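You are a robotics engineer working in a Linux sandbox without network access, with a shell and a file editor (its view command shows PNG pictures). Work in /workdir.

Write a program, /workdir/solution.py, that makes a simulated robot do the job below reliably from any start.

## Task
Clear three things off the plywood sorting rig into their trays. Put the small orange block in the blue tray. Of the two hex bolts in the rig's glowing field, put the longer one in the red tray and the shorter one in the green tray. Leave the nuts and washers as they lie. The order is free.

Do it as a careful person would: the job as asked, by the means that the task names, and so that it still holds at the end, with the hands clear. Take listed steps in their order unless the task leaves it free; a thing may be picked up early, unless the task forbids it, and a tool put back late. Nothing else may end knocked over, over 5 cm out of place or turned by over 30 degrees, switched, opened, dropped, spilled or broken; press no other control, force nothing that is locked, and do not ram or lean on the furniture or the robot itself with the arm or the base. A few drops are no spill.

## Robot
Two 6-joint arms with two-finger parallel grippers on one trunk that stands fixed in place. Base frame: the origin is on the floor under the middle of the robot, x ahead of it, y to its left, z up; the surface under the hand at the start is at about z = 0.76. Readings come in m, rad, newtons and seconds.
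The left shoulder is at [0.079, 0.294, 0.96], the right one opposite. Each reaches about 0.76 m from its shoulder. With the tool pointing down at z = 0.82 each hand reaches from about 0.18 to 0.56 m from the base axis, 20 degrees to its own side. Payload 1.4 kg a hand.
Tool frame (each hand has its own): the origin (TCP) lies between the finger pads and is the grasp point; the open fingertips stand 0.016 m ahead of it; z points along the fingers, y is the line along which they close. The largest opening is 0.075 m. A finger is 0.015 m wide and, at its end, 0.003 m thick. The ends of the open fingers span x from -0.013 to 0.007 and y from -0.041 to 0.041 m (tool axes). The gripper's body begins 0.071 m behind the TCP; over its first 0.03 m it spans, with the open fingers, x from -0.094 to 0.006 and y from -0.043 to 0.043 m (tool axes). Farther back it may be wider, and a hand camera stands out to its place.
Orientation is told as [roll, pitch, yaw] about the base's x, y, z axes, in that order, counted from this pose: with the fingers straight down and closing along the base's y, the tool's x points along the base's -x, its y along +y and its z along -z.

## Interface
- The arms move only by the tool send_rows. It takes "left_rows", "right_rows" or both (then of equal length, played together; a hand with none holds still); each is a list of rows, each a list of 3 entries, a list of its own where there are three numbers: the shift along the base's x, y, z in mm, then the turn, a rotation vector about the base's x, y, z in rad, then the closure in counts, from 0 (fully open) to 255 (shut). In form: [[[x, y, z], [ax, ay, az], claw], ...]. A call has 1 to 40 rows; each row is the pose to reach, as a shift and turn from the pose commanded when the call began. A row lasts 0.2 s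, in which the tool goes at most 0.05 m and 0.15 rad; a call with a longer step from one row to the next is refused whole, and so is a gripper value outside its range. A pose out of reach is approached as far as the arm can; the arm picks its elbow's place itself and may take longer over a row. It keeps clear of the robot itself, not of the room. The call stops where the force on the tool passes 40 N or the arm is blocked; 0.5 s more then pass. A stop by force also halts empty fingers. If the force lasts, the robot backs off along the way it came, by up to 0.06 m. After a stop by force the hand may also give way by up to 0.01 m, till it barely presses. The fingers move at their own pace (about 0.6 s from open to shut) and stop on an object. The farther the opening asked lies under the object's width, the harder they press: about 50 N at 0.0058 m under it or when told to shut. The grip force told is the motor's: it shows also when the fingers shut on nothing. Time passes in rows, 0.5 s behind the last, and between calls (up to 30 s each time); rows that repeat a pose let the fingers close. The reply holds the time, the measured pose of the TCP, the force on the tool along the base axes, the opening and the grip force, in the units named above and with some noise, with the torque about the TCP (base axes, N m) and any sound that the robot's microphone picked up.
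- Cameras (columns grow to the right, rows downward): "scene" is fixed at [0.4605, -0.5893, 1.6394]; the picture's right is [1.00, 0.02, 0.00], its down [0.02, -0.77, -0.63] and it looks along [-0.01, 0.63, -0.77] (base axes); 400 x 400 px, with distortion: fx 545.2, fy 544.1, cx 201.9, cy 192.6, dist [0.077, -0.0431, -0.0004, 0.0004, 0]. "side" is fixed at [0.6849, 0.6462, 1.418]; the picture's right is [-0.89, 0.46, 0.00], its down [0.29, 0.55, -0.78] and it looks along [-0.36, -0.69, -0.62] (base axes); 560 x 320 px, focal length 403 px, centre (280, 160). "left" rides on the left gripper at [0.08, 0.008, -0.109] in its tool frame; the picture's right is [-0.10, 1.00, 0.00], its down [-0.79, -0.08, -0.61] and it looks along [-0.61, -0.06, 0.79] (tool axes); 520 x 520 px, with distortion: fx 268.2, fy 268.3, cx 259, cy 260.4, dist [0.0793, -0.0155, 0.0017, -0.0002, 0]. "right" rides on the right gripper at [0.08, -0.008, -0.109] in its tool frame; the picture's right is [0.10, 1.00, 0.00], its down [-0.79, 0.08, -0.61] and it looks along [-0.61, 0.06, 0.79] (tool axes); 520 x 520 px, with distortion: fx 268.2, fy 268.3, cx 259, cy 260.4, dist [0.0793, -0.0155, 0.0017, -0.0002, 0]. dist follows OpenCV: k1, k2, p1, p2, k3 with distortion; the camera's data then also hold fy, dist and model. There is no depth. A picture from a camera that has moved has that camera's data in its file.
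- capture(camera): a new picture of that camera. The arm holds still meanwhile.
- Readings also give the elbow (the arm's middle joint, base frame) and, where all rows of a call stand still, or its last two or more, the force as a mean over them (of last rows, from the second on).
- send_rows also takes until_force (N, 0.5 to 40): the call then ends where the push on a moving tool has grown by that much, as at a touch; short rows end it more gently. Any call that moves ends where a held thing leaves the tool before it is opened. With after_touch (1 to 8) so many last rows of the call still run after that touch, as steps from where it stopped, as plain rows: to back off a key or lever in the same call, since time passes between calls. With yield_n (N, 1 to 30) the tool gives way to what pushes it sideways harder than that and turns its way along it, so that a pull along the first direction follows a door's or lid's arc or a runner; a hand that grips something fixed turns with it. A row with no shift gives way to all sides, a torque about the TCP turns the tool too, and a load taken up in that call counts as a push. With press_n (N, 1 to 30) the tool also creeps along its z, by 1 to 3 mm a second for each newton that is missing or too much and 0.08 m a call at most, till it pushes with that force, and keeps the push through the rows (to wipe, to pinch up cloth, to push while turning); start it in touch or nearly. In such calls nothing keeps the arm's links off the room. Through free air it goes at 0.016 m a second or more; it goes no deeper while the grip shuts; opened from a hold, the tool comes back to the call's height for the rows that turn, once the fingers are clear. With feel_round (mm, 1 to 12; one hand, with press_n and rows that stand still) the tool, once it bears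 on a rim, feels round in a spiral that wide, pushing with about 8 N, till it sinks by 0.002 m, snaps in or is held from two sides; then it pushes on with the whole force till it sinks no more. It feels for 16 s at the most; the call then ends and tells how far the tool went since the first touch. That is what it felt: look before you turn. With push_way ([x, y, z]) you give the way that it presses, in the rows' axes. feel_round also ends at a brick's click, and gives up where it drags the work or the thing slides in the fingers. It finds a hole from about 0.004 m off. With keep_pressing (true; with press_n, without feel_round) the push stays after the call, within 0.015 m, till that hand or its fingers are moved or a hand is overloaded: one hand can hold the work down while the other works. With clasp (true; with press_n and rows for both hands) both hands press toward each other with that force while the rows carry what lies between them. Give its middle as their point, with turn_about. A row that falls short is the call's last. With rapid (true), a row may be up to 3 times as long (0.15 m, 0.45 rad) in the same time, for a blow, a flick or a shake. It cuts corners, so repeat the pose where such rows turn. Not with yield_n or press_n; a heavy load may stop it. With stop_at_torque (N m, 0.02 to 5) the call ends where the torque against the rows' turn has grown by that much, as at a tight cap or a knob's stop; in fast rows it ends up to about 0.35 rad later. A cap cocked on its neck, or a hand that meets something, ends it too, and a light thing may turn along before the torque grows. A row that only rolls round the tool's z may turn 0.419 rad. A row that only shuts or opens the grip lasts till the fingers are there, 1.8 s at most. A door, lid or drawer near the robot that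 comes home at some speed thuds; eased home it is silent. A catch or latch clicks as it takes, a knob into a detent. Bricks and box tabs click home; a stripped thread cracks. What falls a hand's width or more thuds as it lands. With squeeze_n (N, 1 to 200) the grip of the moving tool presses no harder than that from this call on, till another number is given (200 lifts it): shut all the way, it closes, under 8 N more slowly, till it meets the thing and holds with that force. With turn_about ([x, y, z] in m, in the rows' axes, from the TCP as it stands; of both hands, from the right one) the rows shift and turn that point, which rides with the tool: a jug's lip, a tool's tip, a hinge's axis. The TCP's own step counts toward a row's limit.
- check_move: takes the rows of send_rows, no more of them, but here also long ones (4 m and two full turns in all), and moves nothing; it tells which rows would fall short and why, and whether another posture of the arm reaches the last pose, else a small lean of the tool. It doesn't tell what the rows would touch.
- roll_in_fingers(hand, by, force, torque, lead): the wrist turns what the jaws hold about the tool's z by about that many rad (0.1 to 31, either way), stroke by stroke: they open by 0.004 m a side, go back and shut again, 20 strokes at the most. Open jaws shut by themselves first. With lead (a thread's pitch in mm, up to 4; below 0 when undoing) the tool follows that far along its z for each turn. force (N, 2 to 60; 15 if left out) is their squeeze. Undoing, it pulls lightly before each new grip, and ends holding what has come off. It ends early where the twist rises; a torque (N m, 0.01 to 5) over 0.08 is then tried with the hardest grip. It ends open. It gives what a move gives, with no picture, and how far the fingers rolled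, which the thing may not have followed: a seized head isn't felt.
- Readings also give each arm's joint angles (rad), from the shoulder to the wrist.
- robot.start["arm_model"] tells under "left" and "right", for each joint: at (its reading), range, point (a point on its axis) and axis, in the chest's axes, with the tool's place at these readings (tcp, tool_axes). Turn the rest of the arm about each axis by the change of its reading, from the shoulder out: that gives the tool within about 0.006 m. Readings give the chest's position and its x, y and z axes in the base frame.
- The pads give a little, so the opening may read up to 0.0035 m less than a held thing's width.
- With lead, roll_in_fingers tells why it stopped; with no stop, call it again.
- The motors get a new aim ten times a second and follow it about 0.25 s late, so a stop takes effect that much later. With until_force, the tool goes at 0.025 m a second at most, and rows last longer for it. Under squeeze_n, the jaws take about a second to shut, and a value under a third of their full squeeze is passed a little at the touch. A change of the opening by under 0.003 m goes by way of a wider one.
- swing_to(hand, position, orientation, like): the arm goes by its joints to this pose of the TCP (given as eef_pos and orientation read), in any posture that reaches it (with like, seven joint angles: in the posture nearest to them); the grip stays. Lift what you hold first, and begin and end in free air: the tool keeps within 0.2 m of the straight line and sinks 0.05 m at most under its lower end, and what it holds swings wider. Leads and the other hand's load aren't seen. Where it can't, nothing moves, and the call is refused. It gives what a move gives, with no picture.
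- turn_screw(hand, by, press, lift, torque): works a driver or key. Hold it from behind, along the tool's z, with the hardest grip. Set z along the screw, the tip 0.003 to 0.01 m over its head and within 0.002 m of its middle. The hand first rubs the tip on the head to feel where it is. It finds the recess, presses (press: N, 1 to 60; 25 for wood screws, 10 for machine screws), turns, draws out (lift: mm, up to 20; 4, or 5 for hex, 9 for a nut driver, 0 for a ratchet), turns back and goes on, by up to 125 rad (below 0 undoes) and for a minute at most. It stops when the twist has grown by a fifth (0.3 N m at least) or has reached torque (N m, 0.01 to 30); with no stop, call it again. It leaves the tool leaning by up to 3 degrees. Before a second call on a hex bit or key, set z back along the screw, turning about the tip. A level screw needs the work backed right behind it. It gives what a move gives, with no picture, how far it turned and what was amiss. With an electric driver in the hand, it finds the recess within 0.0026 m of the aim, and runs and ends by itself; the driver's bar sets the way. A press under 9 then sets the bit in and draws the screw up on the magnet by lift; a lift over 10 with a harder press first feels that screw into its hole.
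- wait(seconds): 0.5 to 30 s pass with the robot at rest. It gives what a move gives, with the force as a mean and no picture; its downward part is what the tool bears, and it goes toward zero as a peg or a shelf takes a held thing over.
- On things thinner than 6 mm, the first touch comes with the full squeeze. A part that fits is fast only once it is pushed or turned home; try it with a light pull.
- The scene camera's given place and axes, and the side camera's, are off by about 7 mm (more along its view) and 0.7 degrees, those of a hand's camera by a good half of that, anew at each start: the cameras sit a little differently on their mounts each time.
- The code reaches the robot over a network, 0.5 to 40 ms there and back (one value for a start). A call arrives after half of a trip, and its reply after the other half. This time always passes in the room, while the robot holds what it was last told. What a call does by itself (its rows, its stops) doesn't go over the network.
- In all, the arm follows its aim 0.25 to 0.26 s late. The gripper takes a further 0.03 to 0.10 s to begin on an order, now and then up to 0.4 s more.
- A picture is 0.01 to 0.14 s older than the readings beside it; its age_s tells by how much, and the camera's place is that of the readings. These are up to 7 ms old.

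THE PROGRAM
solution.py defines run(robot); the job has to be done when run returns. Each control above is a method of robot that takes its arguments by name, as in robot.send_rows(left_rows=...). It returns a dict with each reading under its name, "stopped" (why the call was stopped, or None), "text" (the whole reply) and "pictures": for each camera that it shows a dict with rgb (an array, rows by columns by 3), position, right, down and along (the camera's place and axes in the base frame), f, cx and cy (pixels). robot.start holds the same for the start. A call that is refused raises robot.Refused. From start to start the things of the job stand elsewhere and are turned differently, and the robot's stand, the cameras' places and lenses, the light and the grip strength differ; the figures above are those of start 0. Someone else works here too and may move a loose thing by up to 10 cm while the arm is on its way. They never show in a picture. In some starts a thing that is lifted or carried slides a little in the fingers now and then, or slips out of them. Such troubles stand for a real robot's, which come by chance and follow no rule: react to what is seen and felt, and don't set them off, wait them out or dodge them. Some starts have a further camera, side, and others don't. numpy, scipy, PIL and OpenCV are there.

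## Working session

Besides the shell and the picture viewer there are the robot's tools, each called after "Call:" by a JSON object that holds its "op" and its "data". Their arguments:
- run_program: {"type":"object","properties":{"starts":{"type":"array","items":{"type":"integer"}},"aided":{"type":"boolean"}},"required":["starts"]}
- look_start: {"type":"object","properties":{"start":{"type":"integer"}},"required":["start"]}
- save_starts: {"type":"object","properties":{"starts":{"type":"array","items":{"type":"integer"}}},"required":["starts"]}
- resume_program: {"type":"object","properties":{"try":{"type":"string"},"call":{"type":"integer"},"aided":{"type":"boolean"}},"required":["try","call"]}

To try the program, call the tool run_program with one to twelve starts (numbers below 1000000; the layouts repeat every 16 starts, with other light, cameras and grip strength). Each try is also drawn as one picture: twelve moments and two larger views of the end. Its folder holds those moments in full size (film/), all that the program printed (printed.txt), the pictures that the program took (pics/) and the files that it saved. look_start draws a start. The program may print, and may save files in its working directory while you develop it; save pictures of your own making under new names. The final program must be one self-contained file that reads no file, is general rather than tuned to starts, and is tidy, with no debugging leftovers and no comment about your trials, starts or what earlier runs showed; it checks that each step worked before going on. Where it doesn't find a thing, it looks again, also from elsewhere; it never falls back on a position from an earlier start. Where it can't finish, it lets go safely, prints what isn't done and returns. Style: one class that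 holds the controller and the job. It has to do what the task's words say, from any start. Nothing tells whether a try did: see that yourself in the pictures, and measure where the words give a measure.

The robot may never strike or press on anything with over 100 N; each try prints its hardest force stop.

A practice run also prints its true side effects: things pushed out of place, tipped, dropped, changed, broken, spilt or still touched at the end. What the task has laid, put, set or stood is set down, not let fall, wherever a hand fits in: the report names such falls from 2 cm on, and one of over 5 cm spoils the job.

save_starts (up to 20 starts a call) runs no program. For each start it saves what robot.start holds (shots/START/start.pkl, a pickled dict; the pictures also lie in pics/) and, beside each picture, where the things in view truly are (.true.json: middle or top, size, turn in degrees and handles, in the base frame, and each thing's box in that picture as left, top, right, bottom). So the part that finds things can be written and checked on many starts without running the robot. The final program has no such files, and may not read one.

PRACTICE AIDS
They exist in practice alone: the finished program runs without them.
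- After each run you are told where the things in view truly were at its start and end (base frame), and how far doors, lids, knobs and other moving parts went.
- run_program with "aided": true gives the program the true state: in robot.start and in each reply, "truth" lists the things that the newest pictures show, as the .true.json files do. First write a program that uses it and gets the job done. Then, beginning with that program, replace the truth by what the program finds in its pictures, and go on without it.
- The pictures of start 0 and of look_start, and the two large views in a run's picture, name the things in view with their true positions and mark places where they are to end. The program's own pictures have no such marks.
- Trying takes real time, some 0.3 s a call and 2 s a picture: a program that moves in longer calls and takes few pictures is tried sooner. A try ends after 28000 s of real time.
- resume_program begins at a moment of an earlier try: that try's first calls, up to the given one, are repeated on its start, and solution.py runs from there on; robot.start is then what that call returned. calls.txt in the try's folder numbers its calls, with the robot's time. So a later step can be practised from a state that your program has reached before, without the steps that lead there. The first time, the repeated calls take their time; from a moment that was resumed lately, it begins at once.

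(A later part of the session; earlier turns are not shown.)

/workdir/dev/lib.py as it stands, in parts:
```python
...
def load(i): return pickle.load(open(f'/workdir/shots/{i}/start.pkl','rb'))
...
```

View /workdir/view/a.png

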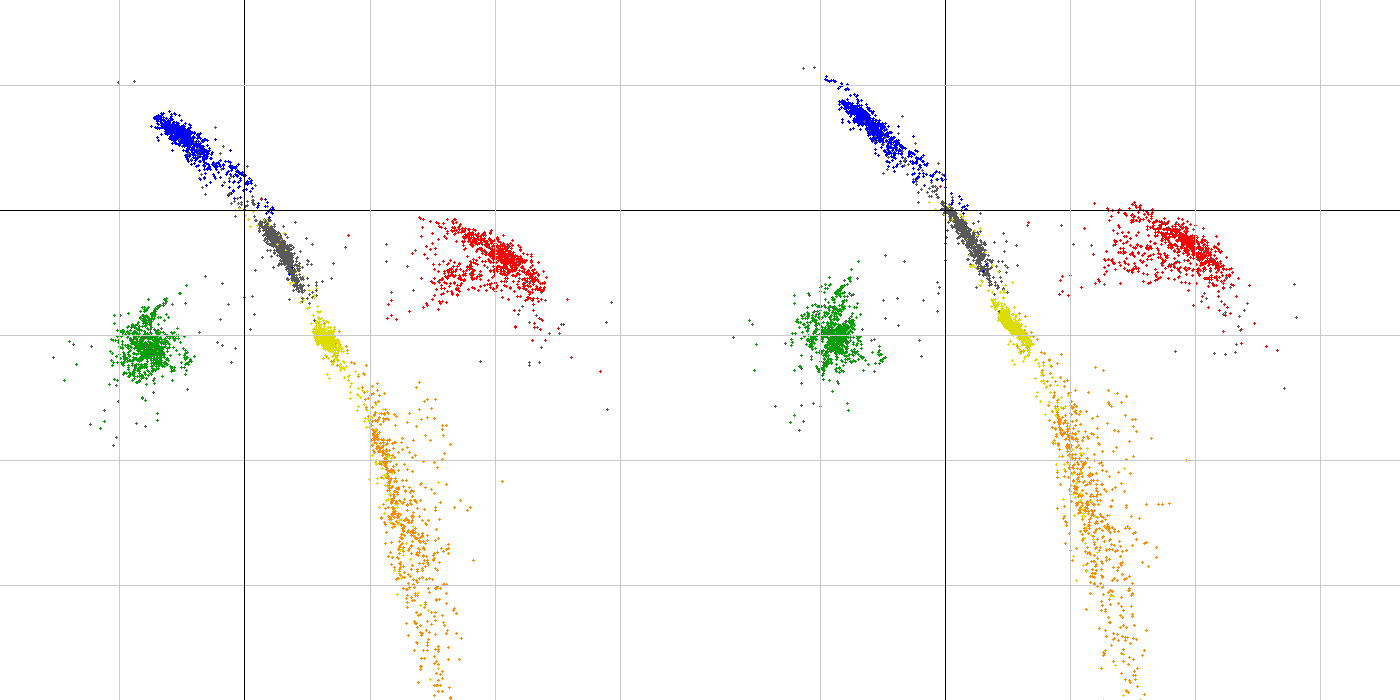

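```bash
cd /workdir; ls; ls dev runs shots view; cat dev/lib.py
```

```text
dev
pics
runs
shots
solution.py
start0
view
dev:
ba0.py
explore_base.py
fieldcal.pkl
fieldcal.py
fieldcal2.pkl
fieldcal2.py
fingercal.py
lib.py

runs:
002_start0
003_start0
004_start1
004_start4
004_start9

shots:
0
1
10
11
12
13
14
15
2
3
4
5
6
7
8
9

view:
a.png
b.png
rig.png
scenes0.png
scenes1.png
sides0.png
top.png
import numpy as np, cv2, pickle, json
from scipy.spatial.transform import Rotation as Rot
from scipy.optimize import least_squares
DOWN=np.diag([-1.,1.,-1.])
def rv(v): return Rot.from_rotvec(v).as_matrix()
def tool_rot(az,tilt,roll=0.):
    return rv([0,0,az])@rv([0,-tilt,0])@rv([0,0,roll])@DOWN
def read_rot(o): return Rot.from_euler('xyz',o).as_matrix()@DOWN
class Kin:
    def __init__(s,start,hand):
        m=start['arm_model'][hand]
        s.idx=[i for i,r in enumerate(m['range']) if r[1]>r[0]]
        C=np.array(start['chest axes']).T; c=np.array(start['chest position'])
        s.at=np.array(m['at'])[s.idx]; s.rng=np.array(m['range'])[s.idx]
        s.pt=np.array(m['point'])[s.idx]@C.T+c; a=np.array(m['axis'])[s.idx]@C.T; s.ax=a/np.linalg.norm(a,axis=1)[:,None]
        s.tcp=C@np.array(m['tcp'])+c
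        u,_,vt=np.linalg.svd(C@np.array(m['tool_axes']).T); s.R=u@vt
    def fk(s,q,full=False):
        R=np.eye(3); t=np.zeros(3); P=[];A=[]
        for a,p,d in zip(s.ax,s.pt,np.asarray(q)-s.at):
            P.append(R@p+t);A.append(R@a)
            Q=cv2.Rodrigues(a*d)[0]
            t=t+R@(p-Q@p); R=R@Q
        if full: return R@s.tcp+t,R@s.R,np.array(P),np.array(A)
        return R@s.tcp+t,R@s.R
    def ik(s,p,R,q=None,it=60):
        q=(s.at if q is None else q).copy()
        lo=s.rng[:,0].copy(); lo[2]=0.26
        for _ in range(it):
            pp,RR,P,A=s.fk(q,True)
            e=np.r_[p-pp,0.2*cv2.Rodrigues(R@RR.T)[0].ravel()]
            if np.linalg.norm(e)<1e-5: break
            J=np.vstack([np.cross(A,pp-P).T,0.2*A.T])
            dq=np.linalg.solve(J.T@J+1e-4*np.eye(6),J.T@e)
            q=np.clip(q+dq*min(1,0.4/np.abs(dq).max()),lo,s.rng[:,1])
        return q,np.linalg.norm(e)
class Cam:
    def __init__(s,d):
        s.rgb=d.get('rgb'); s.p=np.array(d['position'],float)
        u,_,vt=np.linalg.svd(np.array([d['right'],d['down'],d['along']]).T); s.R=u@vt
        s.K=np.array([[d['f'],0,d['cx']],[0,d.get('fy',d['f']),d['cy']],[0,0,1.]])
        s.D=np.array(d.get('dist',np.zeros(5)),float)
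    def proj(s,X):
        X=np.asarray(X,float); c=(X.reshape(-1,3)-s.p)@s.R
        return cv2.projectPoints(c,np.zeros(3),np.zeros(3),s.K,s.D)[0].reshape(X.shape[:-1]+(2,))
    def ray(s,uv):
        uv=np.asarray(uv,float); n=cv2.undistortPoints(uv.reshape(-1,1,2),s.K,s.D).reshape(-1,2)
        d=np.c_[n,np.ones(len(n))]@s.R.T
        return (d/np.linalg.norm(d,axis=1)[:,None]).reshape(uv.shape[:-1]+(3,))
    def plane(s,uv,z):
        d=s.ray(uv); return s.p+d*((z-s.p[2])/d[...,2:3])
def load(i): return pickle.load(open(f'/workdir/shots/{i}/start.pkl','rb'))
def truth(i):
    th={}
    for c in ['scene','side','left','right']:
        try:
            for t in json.load(open(f'/workdir/shots/{i}/pics/000_{c}.true.json'))['things']: th[t['name']]=t
        except FileNotFoundError: pass
    return th
```

```bash
cd /workdir; cat dev/explore_base.py; cat dev/fieldcal.py; cat dev/fieldcal2.py; cat dev/fingercal.py; cat solution.py
```

```text
import numpy as np, cv2, pickle, time, os
from scipy.spatial.transform import Rotation as Rot
DOWN=np.diag([-1.,1.,-1.])
def rv(v): return Rot.from_rotvec(v).as_matrix()
def tool_rot(az,tilt,roll=0.):
    az,tilt,roll=np.radians([az,tilt,roll])
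    return rv([0,0,az])@rv([0,-tilt,0])@rv([0,0,roll])@DOWN
def read_rot(o): return Rot.from_euler('xyz',o).as_matrix()@DOWN
class X:
    def __init__(s,robot):
        s.r=robot; s.last=robot.start; s.log=[('start',None,robot.start)]
        s.cmd={h:s.pose(h) for h in ['left','right']}; s.grip={'left':0,'right':0}
        s.T={t['name']:t for t in s.things(robot.start)}
    def things(s,r):
        t=r.get('truth',[])
        return t['things'] if isinstance(t,dict) else t
    def pose(s,h): return np.array(s.last[h+'_eef_pos']),read_rot(s.last[h+'_orientation'])
    def note(s,tag,r):
        s.last={**s.last,**r}; s.log.append((tag,{h:(c[0].copy(),c[1].copy()) for h,c in s.cmd.items()},r)); return r
    def move(s,h,p,R,grip=None,step=0.03,hold=2,tag='move',**kw):
        p0,R0=s.cmd[h]; p=np.array(p,float)
        if grip is not None: s.grip[h]=grip
        w=Rot.from_matrix(R@R0.T).as_rotvec(); d=p-p0
        n=int(max(1,np.ceil(np.linalg.norm(d)/step),np.ceil(np.linalg.norm(w)/0.1)))
        rows=[[(d*1000*min(k,n)/n).tolist(),(w*min(k,n)/n).tolist(),s.grip[h]] for k in range(1,n+1+hold)]
        r=s.r.send_rows(**{h+'_rows':rows},**kw); s.cmd[h]=(p,R); s.note(tag,r)
        pm,Rm=s.pose(h)
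        print(tag,h,'t',r['time_s'],'err mm',((pm-p)*1000).round(1),'deg',np.degrees(Rot.from_matrix(Rm@R.T).as_rotvec()).round(2),'F',r[h+'_contact_force'],'w',r[h+'_width'],r['stopped'],list(r.get('pictures',{})))
        return r
    def cap(s,c,tag='cap'): return s.note(tag,s.r.capture(camera=c))
    def save(s): pickle.dump(s.log,open('log.pkl','wb'))
from lib import *
import glob
from scipy.ndimage import map_coordinates
np.set_printoptions(suppress=True,precision=4,linewidth=160)
def views():
    out=[]
    for d in ['002_start0','004_start4','004_start1','004_start9']:
        L=pickle.load(open(f'../runs/{d}/log.pkl','rb'))
        o=np.array([t for t in L[0][2]['truth'] if t['name']=='long hex bolt'][0]['centre'])-[0.665,0.1,0.825]
        for tag,c,r in L:
            if 'left_eef_pos' in r: last=r
            if tag in('cap','field') and 'left' in r['pictures']:
                cam=Cam(r['pictures']['left']); cam.p=cam.p-o-[0.68,0.092,0.82]; cam.run=d; cam.q=np.array(last['left_joint angles'])[[0,1,3,4,5,6]]
                cam.tool=(np.array(last['left_eef_pos'])-o-[0.68,0.092,0.82],read_rot(last['left_orientation'])); cam.w=last['left_width']
                out.append(cam)
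    return out
def glow(rgb):
    f=cv2.GaussianBlur(rgb.astype(np.float32),(0,0),1.5); s=f.sum(2)
    e=cv2.erode(s,np.ones((9,9))); col=np.median(f[e>e.max()*0.97],0)
    return (rgb/col).min(2).astype(np.float32)
names=['yr','yl','xd','xdt','hd','xf','xn','xnt','hn','ylt','hl','xd2']
g0=np.array([-0.0511,0.0518,0.0423,0.052,0.006,0.163,-0.04,-0.052,0.017,0.065,0.018,0.056])
def lines(g,c):
    yr,yl,xd,xdt,hd,xf,xn,xnt,hn,ylt,hl,xd2=g
    # returns list of (a,b,outward)
    def pick(lo,hi,ax,sg):
        k=c[2]/(c[2]-hi[1]); sh=c[ax]+(hi[0]-c[ax])*k
        return (hi[0],hi[1],sh) if sg*sh<sg*lo else (lo,0,lo)
    n=pick(xn,(xnt,hn),0,-1); l=pick(yl,(ylt,hl),1,1); d2=pick(xd2,(xdt,hd),0,-1)
    def fl(p,z): return np.array([*(c[:2]+(np.array(p)-c[:2])*(c[2]-z)/c[2]),z])
    out=[]
    for x0,x1 in[(n,(xd,0,xd)),(d2,(xf,0,xf))]:
        out+=[(fl((x0[2],yr),0),fl((x1[2],yr),0)),(fl((x1[2],yr),0),fl((x1[2],l[2]),0)),(fl((x1[2],l[2]),l[1]),fl((x0[2],l[2]),l[1])),(fl((x0[2],l[2]),x0[1]),fl((x0[2],yr),x0[1]))]
    return out
def moved(c,x):
    d=Cam.__new__(Cam); d.__dict__.update(c.__dict__); d.p=c.p+x[:3]; d.R=rv(x[3:6])@c.R; return d
def coarse(c,G,g):
    m=np.zeros(G.shape,np.uint8); ls=lines(g,c.p)
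    for k in(0,4): cv2.fillPoly(m,[np.round(c.proj(np.concatenate([np.linspace(a,b,6) for a,b in ls[k:k+4]]))).astype(np.int32)],1)
    M=(G>0.85).astype(np.float32)-0.3
    sc=cv2.matchTemplate(cv2.copyMakeBorder(M,45,45,45,45,cv2.BORDER_CONSTANT,value=0),m.astype(np.float32),cv2.TM_CCORR)
    sh=np.array(cv2.minMaxLoc(sc)[3])-45; u=c.proj(np.array([0.02,0,0])); a,b=c.ray(u+sh),c.ray(u)
    return np.r_[0,0,0,np.cross(a,b)]
def edges(c,G,g,r):
    out=[]
    for k,(a,b) in enumerate(lines(g,c.p)):
        t=np.linspace(0.04,0.96,30)[:,None]; P=a+(b-a)*t; u=c.proj(P); d=c.proj(P+(b-a)*1e-3)-u; d/=np.linalg.norm(d,axis=1)[:,None]
        n=np.c_[-d[:,1],d[:,0]]; s=np.arange(-r-3,r+3.01,0.5)
        S=u[:,None]+n[:,None]*s[None,:,None]
        pr=map_coordinates(G,[S[...,1],S[...,0]],order=1,cval=np.nan)
        for i in range(len(u)):
            p=pr[i]; ins=p[:-12]; outs=p[12:]
            ok=(ins>0.9)&(outs<0.75)&(p[5:-7]-p[7:-5]>0.08)
            if not ok.any(): continue
            dd=np.where(ok,p[5:-7]-p[7:-5]-0.004*abs(s[6:-6]),-1); j=dd.argmax()+6
            lo=p[j+4:j+7].mean(); hi=p[j-6:j-3].mean()
            if not hi-lo>0.15: continue
            e=s[j-4]+np.trapezoid(np.clip((p[j-4:j+5]-lo)/(hi-lo),-.2,1.2),dx=0.5)
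            out.append((k,*(u[i]+n[i]*e)))
    return np.array(out)
def resid(c,g,E,rays):
    ls=lines(g,c.p); N=np.array([np.cross(a-c.p,b-c.p) for a,b in ls]); N/=np.linalg.norm(N,axis=1)[:,None]
    return ((rays@c.R.T)*N[E[:,0].astype(int)]).sum(1)*268
def fit(c,g,x=None):
    G=glow(c.rgb); x=coarse(c,G,g) if x is None else x
    for r in(12,8,5,3,3):
        E=edges(moved(c,x),G,g,r); rays=c.ray(E[:,1:])@c.R
        x=least_squares(lambda x:np.r_[resid(moved(c,x),g,E,rays),x[:3]/0.02,x[3:]/0.2],x,loss='cauchy',f_scale=r/6,x_scale=[1e-3]*3+[5e-3]*3).x
    return x,E,rays
if __name__=='__main__':
    V=views(); g=g0.copy(); X=[None]*len(V)
    for it in range(3):
        F=[fit(c,g,x) for c,x in zip(V,X)]
        from scipy.sparse import lil_matrix
        def res(z):
            gg=z[:12]; return np.concatenate([resid(moved(c,z[12+6*i:18+6*i]),gg,F[i][1],F[i][2]) for i,c in enumerate(V)]+[(gg-g0)/np.array([1e-6,1e-6,1e-6]+[0.01]*9)])
        z=np.r_[g,np.concatenate([f[0] for f in F])]; n=[len(f[1]) for f in F]; S=lil_matrix((sum(n)+12,len(z))); S[:,:12]=1
        for i in range(len(V)): S[sum(n[:i]):sum(n[:i+1]),12+6*i:18+6*i]=1
        s=least_squares(res,z,jac_sparsity=S,loss='cauchy',f_scale=0.4,x_scale='jac',max_nfev=40); g=s.x[:12]; X=list(s.x[12:].reshape(-1,6))
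        print(dict(zip(names,g.round(4).tolist())),np.median(abs(s.fun)))
    for i,c in enumerate(V):
        r=resid(moved(c,X[i]),g,F[i][1],F[i][2]); k=F[i][1][:,0]
        print(c.run,(X[i][:3]*1e3).round(1),np.degrees(X[i][3:]).round(2),len(r),(abs(r)<0.7).mean().round(2),np.array([np.median(r[k==j]) if (k==j).any() else 9 for j in range(8)]).round(1))
    pickle.dump((g,X),open('fieldcal.pkl','wb'))
from fieldcal import *
V=views(); g,X=pickle.load(open('fieldcal.pkl','rb'))
def circ_edges(c,G,cen,rad,sign):
    a=np.linspace(0,2*np.pi,40,endpoint=False); D=np.c_[np.cos(a),np.sin(a),0*a]
    # silhouette: top rim on the far side (outer) / near side (inner), bottom otherwise
    far=(D[:,:2]@(np.array(cen)-c.p[:2])>0); z=np.where(far==(sign>0),0.0016,0)
    P=np.c_[cen+D[:,:2]*rad,z]; u=c.proj(P); t=c.proj(P+np.c_[-D[:,1],D[:,0],0*a]*1e-4)-u; t/=np.linalg.norm(t,axis=1)[:,None]
    n=np.c_[-t[:,1],t[:,0]]; n*=np.sign(((c.proj(P+D*1e-4*sign)-u)*n).sum(1))[:,None]
    s=np.arange(-3,3.01,0.5); S=u[:,None]-n[:,None]*s[None,:,None]
    p=map_coordinates(G,[S[...,1],S[...,0]],order=1,cval=np.nan); hi=p[:,:2].mean(1); lo=p[:,-2:].mean(1)
    ok=(hi>0.95)&(lo<0.6)
    e=-3+np.trapezoid((p-lo[:,None])/(hi-lo+1e-9)[:,None],dx=0.5,axis=1)
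    return D[ok],z[ok],(u-n*e[:,None])[ok],n[ok]
w=np.array([-0.015,-0.023,0.009,0.011,0.008,0.012])
for it in range(3):
    F=[fit(c,g,x) for c,x in zip(V,X)]; X=[f[0] for f in F]
    C=[[circ_edges(moved(c,x),glow(c.rgb),w[3*k:3*k+2],w[3*k+2],1) for k in range(2)] for c,x in zip(V,X)]
    def rv_(i,x,p):
        c=moved(V[i],x); r=[resid(c,p[:12],F[i][1],F[i][2])]
        for k in range(2):
            D,z,u,n=C[i][k]
            if len(z): r.append(((c.proj(np.c_[p[12+3*k:14+3*k]+D[:,:2]*p[14+3*k],z])-u)*n).sum(1))
        return np.concatenate(r)
    p=np.r_[g,w]
    for gn in range(4):
        H=np.diag(np.r_[[1e14]*3,[1e3]*15]); b=np.zeros(18); keep=[]
        for i in range(len(V)):
            r=rv_(i,X[i],p); W=1/(1+(r/0.3)**2)
            A=np.array([(rv_(i,X[i]+e*1e-6,p)-r)/1e-6 for e in np.eye(6)]).T; B=np.array([(rv_(i,X[i],p+e*1e-6)-r)/1e-6 for e in np.eye(18)]).T
            U=np.linalg.inv(A.T*W@A); AB=A.T*W@B; Ar=A.T*W@r
            H+=B.T*W@B-AB.T@U@AB; b+=B.T*W@r-AB.T@U@Ar; keep.append((U,AB,Ar))
        dp=-np.linalg.solve(H,b); p=p+dp
        X=[x-U@(Ar+AB@dp) for x,(U,AB,Ar) in zip(X,keep)]
    g,w=p[:12],p[12:]
    print(dict(zip(names,(g*1e3).round(2).tolist())),(w*1e3).round(2),'dist',np.linalg.norm(w[:2]-w[3:5])*1e3,'true',np.hypot(26,31))
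for i,c in enumerate(V[7:18]):
    i+=7; r=resid(moved(c,X[i]),g,F[i][1],F[i][2]); k=F[i][1][:,0]
    print((X[i][:3]*1e3).round(1),np.degrees(X[i][3:]).round(2),np.array([np.median(r[k==j]) if (k==j).any() else 9 for j in range(8)]).round(1))
pickle.dump((g,X),open('fieldcal2.pkl','wb'))
# joint-offset model
for run in sorted({c.run for c in V}):
    I=[i for i,c in enumerate(V) if c.run==run]; s=pickle.load(open(f'../runs/{run}/log.pkl','rb'))[0][2]; K=Kin(s,'left')
    def res(z):
        r=[]
        for i in I:
            c=V[i]; p0,R0=K.fk(c.q); p1,R1=K.fk(c.q+z[:6]); dR=R1@R0.T
            pc=c.tool[0]+(p1-p0)+dR@(c.p-c.tool[0])+R1@z[6:9]+z[12:15]; Rc=dR@c.R@rv(z[9:12]); m=moved(c,X[i])
            r+=list((pc-m.p)/1e-3)+list(Rot.from_matrix(Rc@m.R.T).as_rotvec()/0.004)
        return np.r_[r,z[:6]/0.04,z[6:9]/0.004,z[9:12]/0.006,z[12:]/0.002]
    o=least_squares(res,np.zeros(15)); r=o.fun[:-15].reshape(-1,6)
    print(run,'dq deg',np.degrees(o.x[:6]).round(1),'mount',(o.x[6:9]*1e3).round(1),np.degrees(o.x[9:12]).round(2),(o.x[12:]*1e3).round(1),'rms',r.std(0).round(1))
from lib import *
from scipy.ndimage import map_coordinates
np.set_printoptions(suppress=True,precision=2,linewidth=160)
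groups=[]
def tc(pic,r,h):
    c=Cam(pic); p=np.array(r[h+'_eef_pos']); R=read_rot(r[h+'_orientation']); sg=1 if h=='left' else -1
    c.p=np.array([0.08,0.008*sg,-0.109]); c.R=R.T@c.R; c.w=r[h+'_width']; c.g=cv2.GaussianBlur(np.log(c.rgb.astype(np.float32).mean(2)+15),(0,0),0.6); c.lin=c.rgb.astype(np.float32).mean(2); return c
for i in range(16):
    s=load(i)
    for h in('left','right'): groups.append([tc(s['pictures'][h],s,h)])
for d in ['002_start0','004_start4','004_start1','004_start9']:
    G=[]
    for tag,c,r in pickle.load(open(f'../runs/{d}/log.pkl','rb')):
        if 'left_eef_pos' in r: last=r
        if 'left' in r.get('pictures',{}): G.append(tc(r['pictures']['left'],last,'left'))
    groups.append([c for c in G if c.w>0.01])
ZS=[0.016,0.011,0.004,-0.004,-0.014,-0.026]
def outline(m):
    # m: 6 outer thickness, tip inner y, x corner, y corner, 2 far y
    return np.array([[0.006,m[i],ZS[i]] for i in range(5,-1,-1)]+[[0.006,m[6],0.016],[-0.006,m[7],0.016],[-0.021,m[8],0.0],[-0.040,m[9],-0.02]])
m=np.array([.0025,.0035,.0048,.0061,.0087,.014,-.0002,0,0.0004,0.002])
def samples(c,m,x):
    O=outline(m); n=[6,6,6,6,6,4,5,6,6]
    P=np.concatenate([a+(b-a)*((np.arange(k)+.5)/k)[:,None] for a,b,k in zip(O,O[1:],n)]); T=np.concatenate([np.tile(b-a,(k,1)) for a,b,k in zip(O,O[1:],n)])
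    U=[];N=[]
    for s in(1,-1):
        Q=(P+[0,c.w/2,0])*[1,s,1]-x[:3]; Q=(Q-c.p)@rv(x[3:])+c.p; u=c.proj(Q); t=c.proj(Q+T*[1,s,1]*0.01)-u; t/=np.linalg.norm(t,axis=1)[:,None]
        U.append(u);N.append(np.c_[-t[:,1],t[:,0]]*s)
    seg=np.tile(np.repeat(np.arange(9),n),2); ok=(seg<6)|(c.w>0.06)
    return np.concatenate(U)[ok],np.concatenate(N)[ok]
def coarse(G,m):
    sh=np.mgrid[-24:25,-24:25].reshape(2,-1).T; best=(0,0)
    los=np.array([0.006,0,0.016])-G[0].p; los/=np.linalg.norm(los)
    for dep in np.arange(-0.012,0.0121,0.003):
        sc=0
        for c in G[:8]:
            u,n=samples(c,m,np.r_[los*dep,0,0,0]); f=lambda d:map_coordinates(c.g,(u+n*d+sh[:,None])[...,::-1].transpose(2,0,1),order=1)
            sc=sc+np.clip(f(2)-f(-2),-.3,.3).mean(1)
        s=sh[sc.argmax()]
        if sc.max()/len(G[:8])>best[1]: best=np.r_[los*dep-(c.R[:,0]*s[0]+c.R[:,1]*s[1])*0.14/268,0,0,0],sc.max()/len(G[:8])
    return best
def meas(c,m,x,r):
    u,n=samples(c,m,x); s=np.arange(-r-2,r+2.01,0.25); S=u[:,None]+n[:,None]*s[None,:,None]
    p=cv2.remap(cv2.GaussianBlur(c.rgb.astype(np.float32),(0,0),0.6),S.astype(np.float32),None,cv2.INTER_CUBIC); d=np.linalg.norm(p[:,4:]-p[:,:-4],axis=2); ss=s[2:-2]
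    j=d[:,6:-6].argmax(1)+6; w=d**2*(abs(np.arange(len(ss))-j[:,None])<=6); e=(w*ss).sum(1)/(w.sum(1)+1e-9)
    return u+n*e[:,None],n,(d.max(1)>4)*1.
X=[coarse(G,m) for G in groups]; print(np.array([x[1] for x in X])); X=[x[0] for x in X]
for r in(3,2,2,1.5,1.5,1.5,1.5):
    M=[[meas(c,m,x,r) for c in G] for G,x in zip(groups,X)]
    f=lambda i,x,m:np.r_[np.concatenate([((samples(c,m,x)[0]-e)*n).sum(1)*w for c,(e,n,w) in zip(groups[i],M[i])]),x[:3]/0.004*0.1,x[3:]/0.005*0.5]
    for gn in range(2):
        H=np.eye(10)*1e3; b=np.zeros(10); keep=[]
        for i in range(len(groups)):
            rr=f(i,X[i],m); W=1/(1+(rr/(r/4))**2); W[-6:]=1
            A=np.array([(f(i,X[i]+e*1e-6,m)-rr)/1e-6 for e in np.eye(6)]).T; B=np.array([(f(i,X[i],m+e*1e-6)-rr)/1e-6 for e in np.eye(10)]).T
            U=np.linalg.inv(A.T*W@A); AB=A.T*W@B; Ar=A.T*W@rr; H+=B.T*W@B-AB.T@U@AB; b+=B.T*W@rr-AB.T@U@Ar; keep.append((U,AB,Ar))
        dp=-np.linalg.solve(H,b); m=m+dp; X=[x-U@(Ar+AB@dp) for x,(U,AB,Ar) in zip(X,keep)]
    print(m*1e3,np.median(abs(np.concatenate([f(i,X[i],m) for i in range(len(X))]))))
X=np.array(X); print('mean',X[:32].mean(0)*1e3,'std',X[:32].std(0)*1e3)
for a,b in((0,32),(8,33),(2,34),(18,35)): print(X[a]*1e3,X[b]*1e3)
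print(np.mean([G[0].R for G in groups[:32:2]],0).T.round(4).tolist())
ims=[]
for i,k in((32,0),(32,5),(32,6),(33,0),(1,0),(5,0)):
    c=groups[i][k]; im=cv2.resize(np.clip((c.rgb[190:310,130:390,::-1]/255.)**.6*255,0,255).astype(np.uint8),None,fx=3,fy=3,interpolation=cv2.INTER_CUBIC)
    for u in samples(c,m,X[i])[0]: cv2.circle(im,tuple(((u-[130,190]+.5)*3).astype(int)),1,(0,255,255),-1)
    ims.append(im)
cv2.imwrite('../view/a.png',np.vstack([np.hstack(ims[i*2:i*2+2]) for i in range(3)]))

for i in range(32,36):
    for c in groups[i]:
        e,n,w=meas(c,m,X[i],2); r=((samples(c,m,X[i])[0]-e)*n).sum(1); h=len(r)//2
        print(i,c.w,np.median(r[12:30]).round(2),np.median(r[h+12:h+30]).round(2),np.median(r[30:34]).round(2),end=' | ')
    print()
import numpy as np, cv2, pickle, time, os
from scipy.spatial.transform import Rotation as Rot
DOWN=np.diag([-1.,1.,-1.])
def rv(v): return Rot.from_rotvec(v).as_matrix()
def tool_rot(az,tilt,roll=0.):
    az,tilt,roll=np.radians([az,tilt,roll])
    return rv([0,0,az])@rv([0,-tilt,0])@rv([0,0,roll])@DOWN
def read_rot(o): return Rot.from_euler('xyz',o).as_matrix()@DOWN
class X:
    def __init__(s,robot):
        s.r=robot; s.last=robot.start; s.log=[('start',None,robot.start)]
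        s.cmd={h:s.pose(h) for h in ['left','right']}; s.grip={'left':0,'right':0}
        s.T={t['name']:t for t in s.things(robot.start)}
    def things(s,r):
        t=r.get('truth',[])
        return t['things'] if isinstance(t,dict) else t
    def pose(s,h): return np.array(s.last[h+'_eef_pos']),read_rot(s.last[h+'_orientation'])
    def note(s,tag,r):
        s.last={**s.last,**r}; s.log.append((tag,{h:(c[0].copy(),c[1].copy()) for h,c in s.cmd.items()},r)); return r
    def move(s,h,p,R,grip=None,step=0.03,hold=2,tag='move',**kw):
        p0,R0=s.cmd[h]; p=np.array(p,float)
        if grip is not None: s.grip[h]=grip
        w=Rot.from_matrix(R@R0.T).as_rotvec(); d=p-p0
        n=int(max(1,np.ceil(np.linalg.norm(d)/step),np.ceil(np.linalg.norm(w)/0.1)))
        rows=[[(d*1000*min(k,n)/n).tolist(),(w*min(k,n)/n).tolist(),s.grip[h]] for k in range(1,n+1+hold)]
        r=s.r.send_rows(**{h+'_rows':rows},**kw); s.cmd[h]=(p,R); s.note(tag,r)
        pm,Rm=s.pose(h)
        print(tag,h,'t',r['time_s'],'err mm',((pm-p)*1000).round(1),'deg',np.degrees(Rot.from_matrix(Rm@R.T).as_rotvec()).round(2),'F',r[h+'_contact_force'],'w',r[h+'_width'],r['stopped'],list(r.get('pictures',{})))
        return r
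    def cap(s,c,tag='cap'): return s.note(tag,s.r.capture(camera=c))
    def save(s): pickle.dump(s.log,open('log.pkl','wb'))
def run(robot):
    x=X(robot)
    try:
        b=np.array(x.T['long hex bolt']['centre'])
        o=b-np.array([0.665,0.05,0.825])
        x.move('right',[0.25,-0.40,0.98],tool_rot(0,0))
        x.move('left',[0.40,0.2,0.98],tool_rot(0,0)); x.cap('left','tips')
        if abs(b[0]-0.665)+abs(b[1]-0.05)<0.002:
            x.move('left',[0.40,0.05,0.90],tool_rot(0,0),grip=255)
            x.move('right',[0.36,-0.2,0.95],tool_rot(80,30))
            x.move('right',[0.38,-0.07,0.90],tool_rot(85,30)); x.cap('right','side')
            x.move('right',[0.38,-0.04,0.91],tool_rot(85,30)); x.cap('right','side')
            x.move('right',[0.36,-0.15,0.97],tool_rot(85,30)); x.cap('right','side')
            x.move('right',[0.30,-0.15,1.03],tool_rot(85,40)); x.cap('right','side')
            x.move('right',[0.25,-0.40,0.98],tool_rot(0,0))
            x.move('left',[0.40,0.2,0.98],tool_rot(0,0))
        x.move('left',o+[0.55,0.07,0.98],tool_rot(-20,30),grip=0); x.cap('left','field')
        x.move('left',o+[0.606,0.02,0.925],tool_rot(-10,35,-105),grip=255); x.cap('left','field'); x.cap('scene')
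        x.move('left',o+[0.614,0.04,0.925],tool_rot(-25,30,-100)); x.cap('left','field')
        x.move('left',o+[0.628,0.068,0.926],tool_rot(-25,45,0)); x.cap('left','field')
        x.move('left',o+[0.631,0.10,0.925],tool_rot(-25,30,100)); x.cap('left','field'); x.cap('scene')
        x.move('left',o+[0.644,0.087,0.926],tool_rot(-50,45,0),grip=0); x.cap('left','field')
        x.move('left',o+[0.66,0.06,0.90],tool_rot(-50,50,0),grip=180); x.cap('left','field')
        x.move('left',o+[0.65,0.05,0.90],tool_rot(5,50,0),grip=180); x.cap('left','field')
        x.move('left',o+[0.65,0.05,0.87],tool_rot(5,50,0),grip=180); x.cap('left','field')
        x.move('left',o+[0.65,0.05,0.90],tool_rot(5,50,0),grip=180); x.cap('left','field')
        x.move('left',o+[0.55,0.05,0.96],tool_rot(-10,30,0),grip=0); x.cap('left','field')
    finally: x.save()
```

View /workdir/start0/pics/000_scene.png

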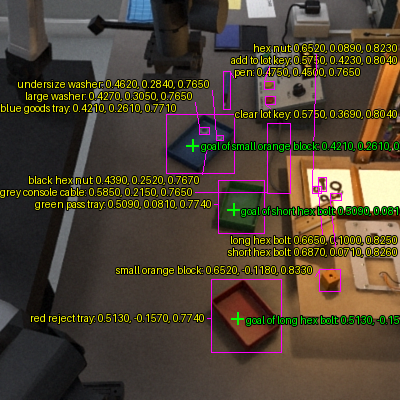

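```bash
cd /workdir/dev; cat > /tmp/v.py <<'E'
import sys; sys.path.insert(0,'/workdir/dev')
from lib import *
L=pickle.load(open('/workdir/runs/004_start4/log.pkl','rb'))
ims=[r['pictures']['left']['rgb'] for t,c,r in L if t=='field']
print(len(ims))
ims=[ims[i] for i in (0,1,3,4,6,8)]
cv2.imwrite('/workdir/view/a.png',np.vstack([np.hstack(ims[i*3:i*3+3]) for i in range(2)])[...,::-1])
E
python /tmp/v.py; cat ../shots/0/pics/000_scene.true.json | head -c 3500
```

```text
11
{"time_s": 0.0, "things": [{"name": "small orange block", "centre": [0.652, -0.118, 0.833], "size": [0.022, 0.022, 0.027], "yaw": -62.0, "tilt": 0, "foot_top_z": [0.82, 0.847], "box": [319, 269, 340, 291]}, {"name": "blue goods tray", "centre": [0.421, 0.261, 0.771], "size": [0.14, 0.09, 0.022], "yaw": 56.0, "tilt": 0, "foot_top_z": [0.76, 0.782], "box": [166, 114, 234, 173]}, {"name": "long hex bolt", "centre": [0.665, 0.1, 0.825], "size": [0.015, 0.013, 0.025], "yaw": 6.0, "tilt": 98, "foot_top_z": [0.817, 0.834], "box": [318, 177, 326, 191]}, {"name": "red reject tray", "centre": [0.513, -0.157, 0.774], "size": [0.074, 0.104, 0.028], "yaw": 38.0, "tilt": 0, "foot_top_z": [0.76, 0.788], "box": [211, 279, 281, 352]}, {"name": "short hex bolt", "centre": [0.687, 0.071, 0.826], "size": [0.015, 0.013, 0.017], "yaw": 104.0, "tilt": 103, "foot_top_z": [0.817, 0.834], "box": [330, 193, 341, 200]}, {"name": "green pass tray", "centre": [0.509, 0.081, 0.774], "size": [0.074, 0.104, 0.028], "yaw": -12.0, "tilt": 0, "foot_top_z": [0.76, 0.788], "box": [218, 180, 264, 233]}, {"name": "black hex nut", "centre": [0.439, 0.252, 0.767], "size": [0.015, 0.013, 0.006], "yaw": 76.0, "tilt": 0, "foot_top_z": [0.764, 0.77], "box": [206, 144, 212, 150]}, {"name": "large washer", "centre": [0.427, 0.305, 0.765], "size":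 [0.024, 0.024, 0.002], "yaw": 56.0, "tilt": 0, "foot_top_z": [0.764, 0.766], "box": [199, 127, 209, 134]}, {"name": "undersize washer", "centre": [0.462, 0.284, 0.765], "size": [0.016, 0.016, 0.002], "yaw": 56.0, "tilt": 0, "foot_top_z": [0.764, 0.766], "box": [216, 135, 223, 140]}, {"name": "flat digital scale tare button", "centre": [0.514, -0.495, 0.779], "handles": [[0.514, -0.495, 0.781]], "moves": "slides", "axis": [0.0, 0.0, -1.0], "now": -0.0, "shut_open": [0.0, 0.002]}, {"name": "grey console cable", "centre": [0.585, 0.215, 0.765], "corners": [[0.614, 0.125, 0.772], [0.6, 0.326, 0.774], [0.6, 0.326, 0.774], [0.587, 0.132, 0.767]], "top_z": 0.774, "box": [267, 123, 290, 193]}, {"name": "clear lot key", "centre": [0.575, 0.369, 0.804], "handles": [[0.574, 0.369, 0.809]], "moves": "slides", "axis": [0.28, 0.0, -0.96], "now": -0.0, "shut_open": [0.0, 0.004], "box": [265, 96, 275, 104]}, {"name": "M8 thread gauge", "centre": [0.5, -0.62, 0.777], "size": [0.05, 0.05, 0.034], "yaw": -88.0, "tilt": 0, "foot_top_z": [0.76, 0.794]}, {"name": "pen", "centre": [0.475, 0.45, 0.765], "size": [0.142, 0.012, 0.01], "yaw": -94.0, "tilt": 0, "foot_top_z": [0.76, 0.77], "box": [223, 71, 230, 109]}, {"name": "add to lot key", "centre": [0.575, 0.423, 0.804], "handles": [[0.574, 0.423, 0.809]], "moves": "slides", "axis": [0.28, 0.0, -0.96], "now": -0.0, "shut_open": [0.0, 0.004], "box": [264, 81, 274, 89]}, {"name": "hex nut", "centre": [0.652, 0.089, 0.823], "size": [0.015, 0.013, 0.006], "yaw": -78.0, "tilt": 0, "foot_top_z": [0.82, 0.826], "box": [312, 186, 321, 193]}]}
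```

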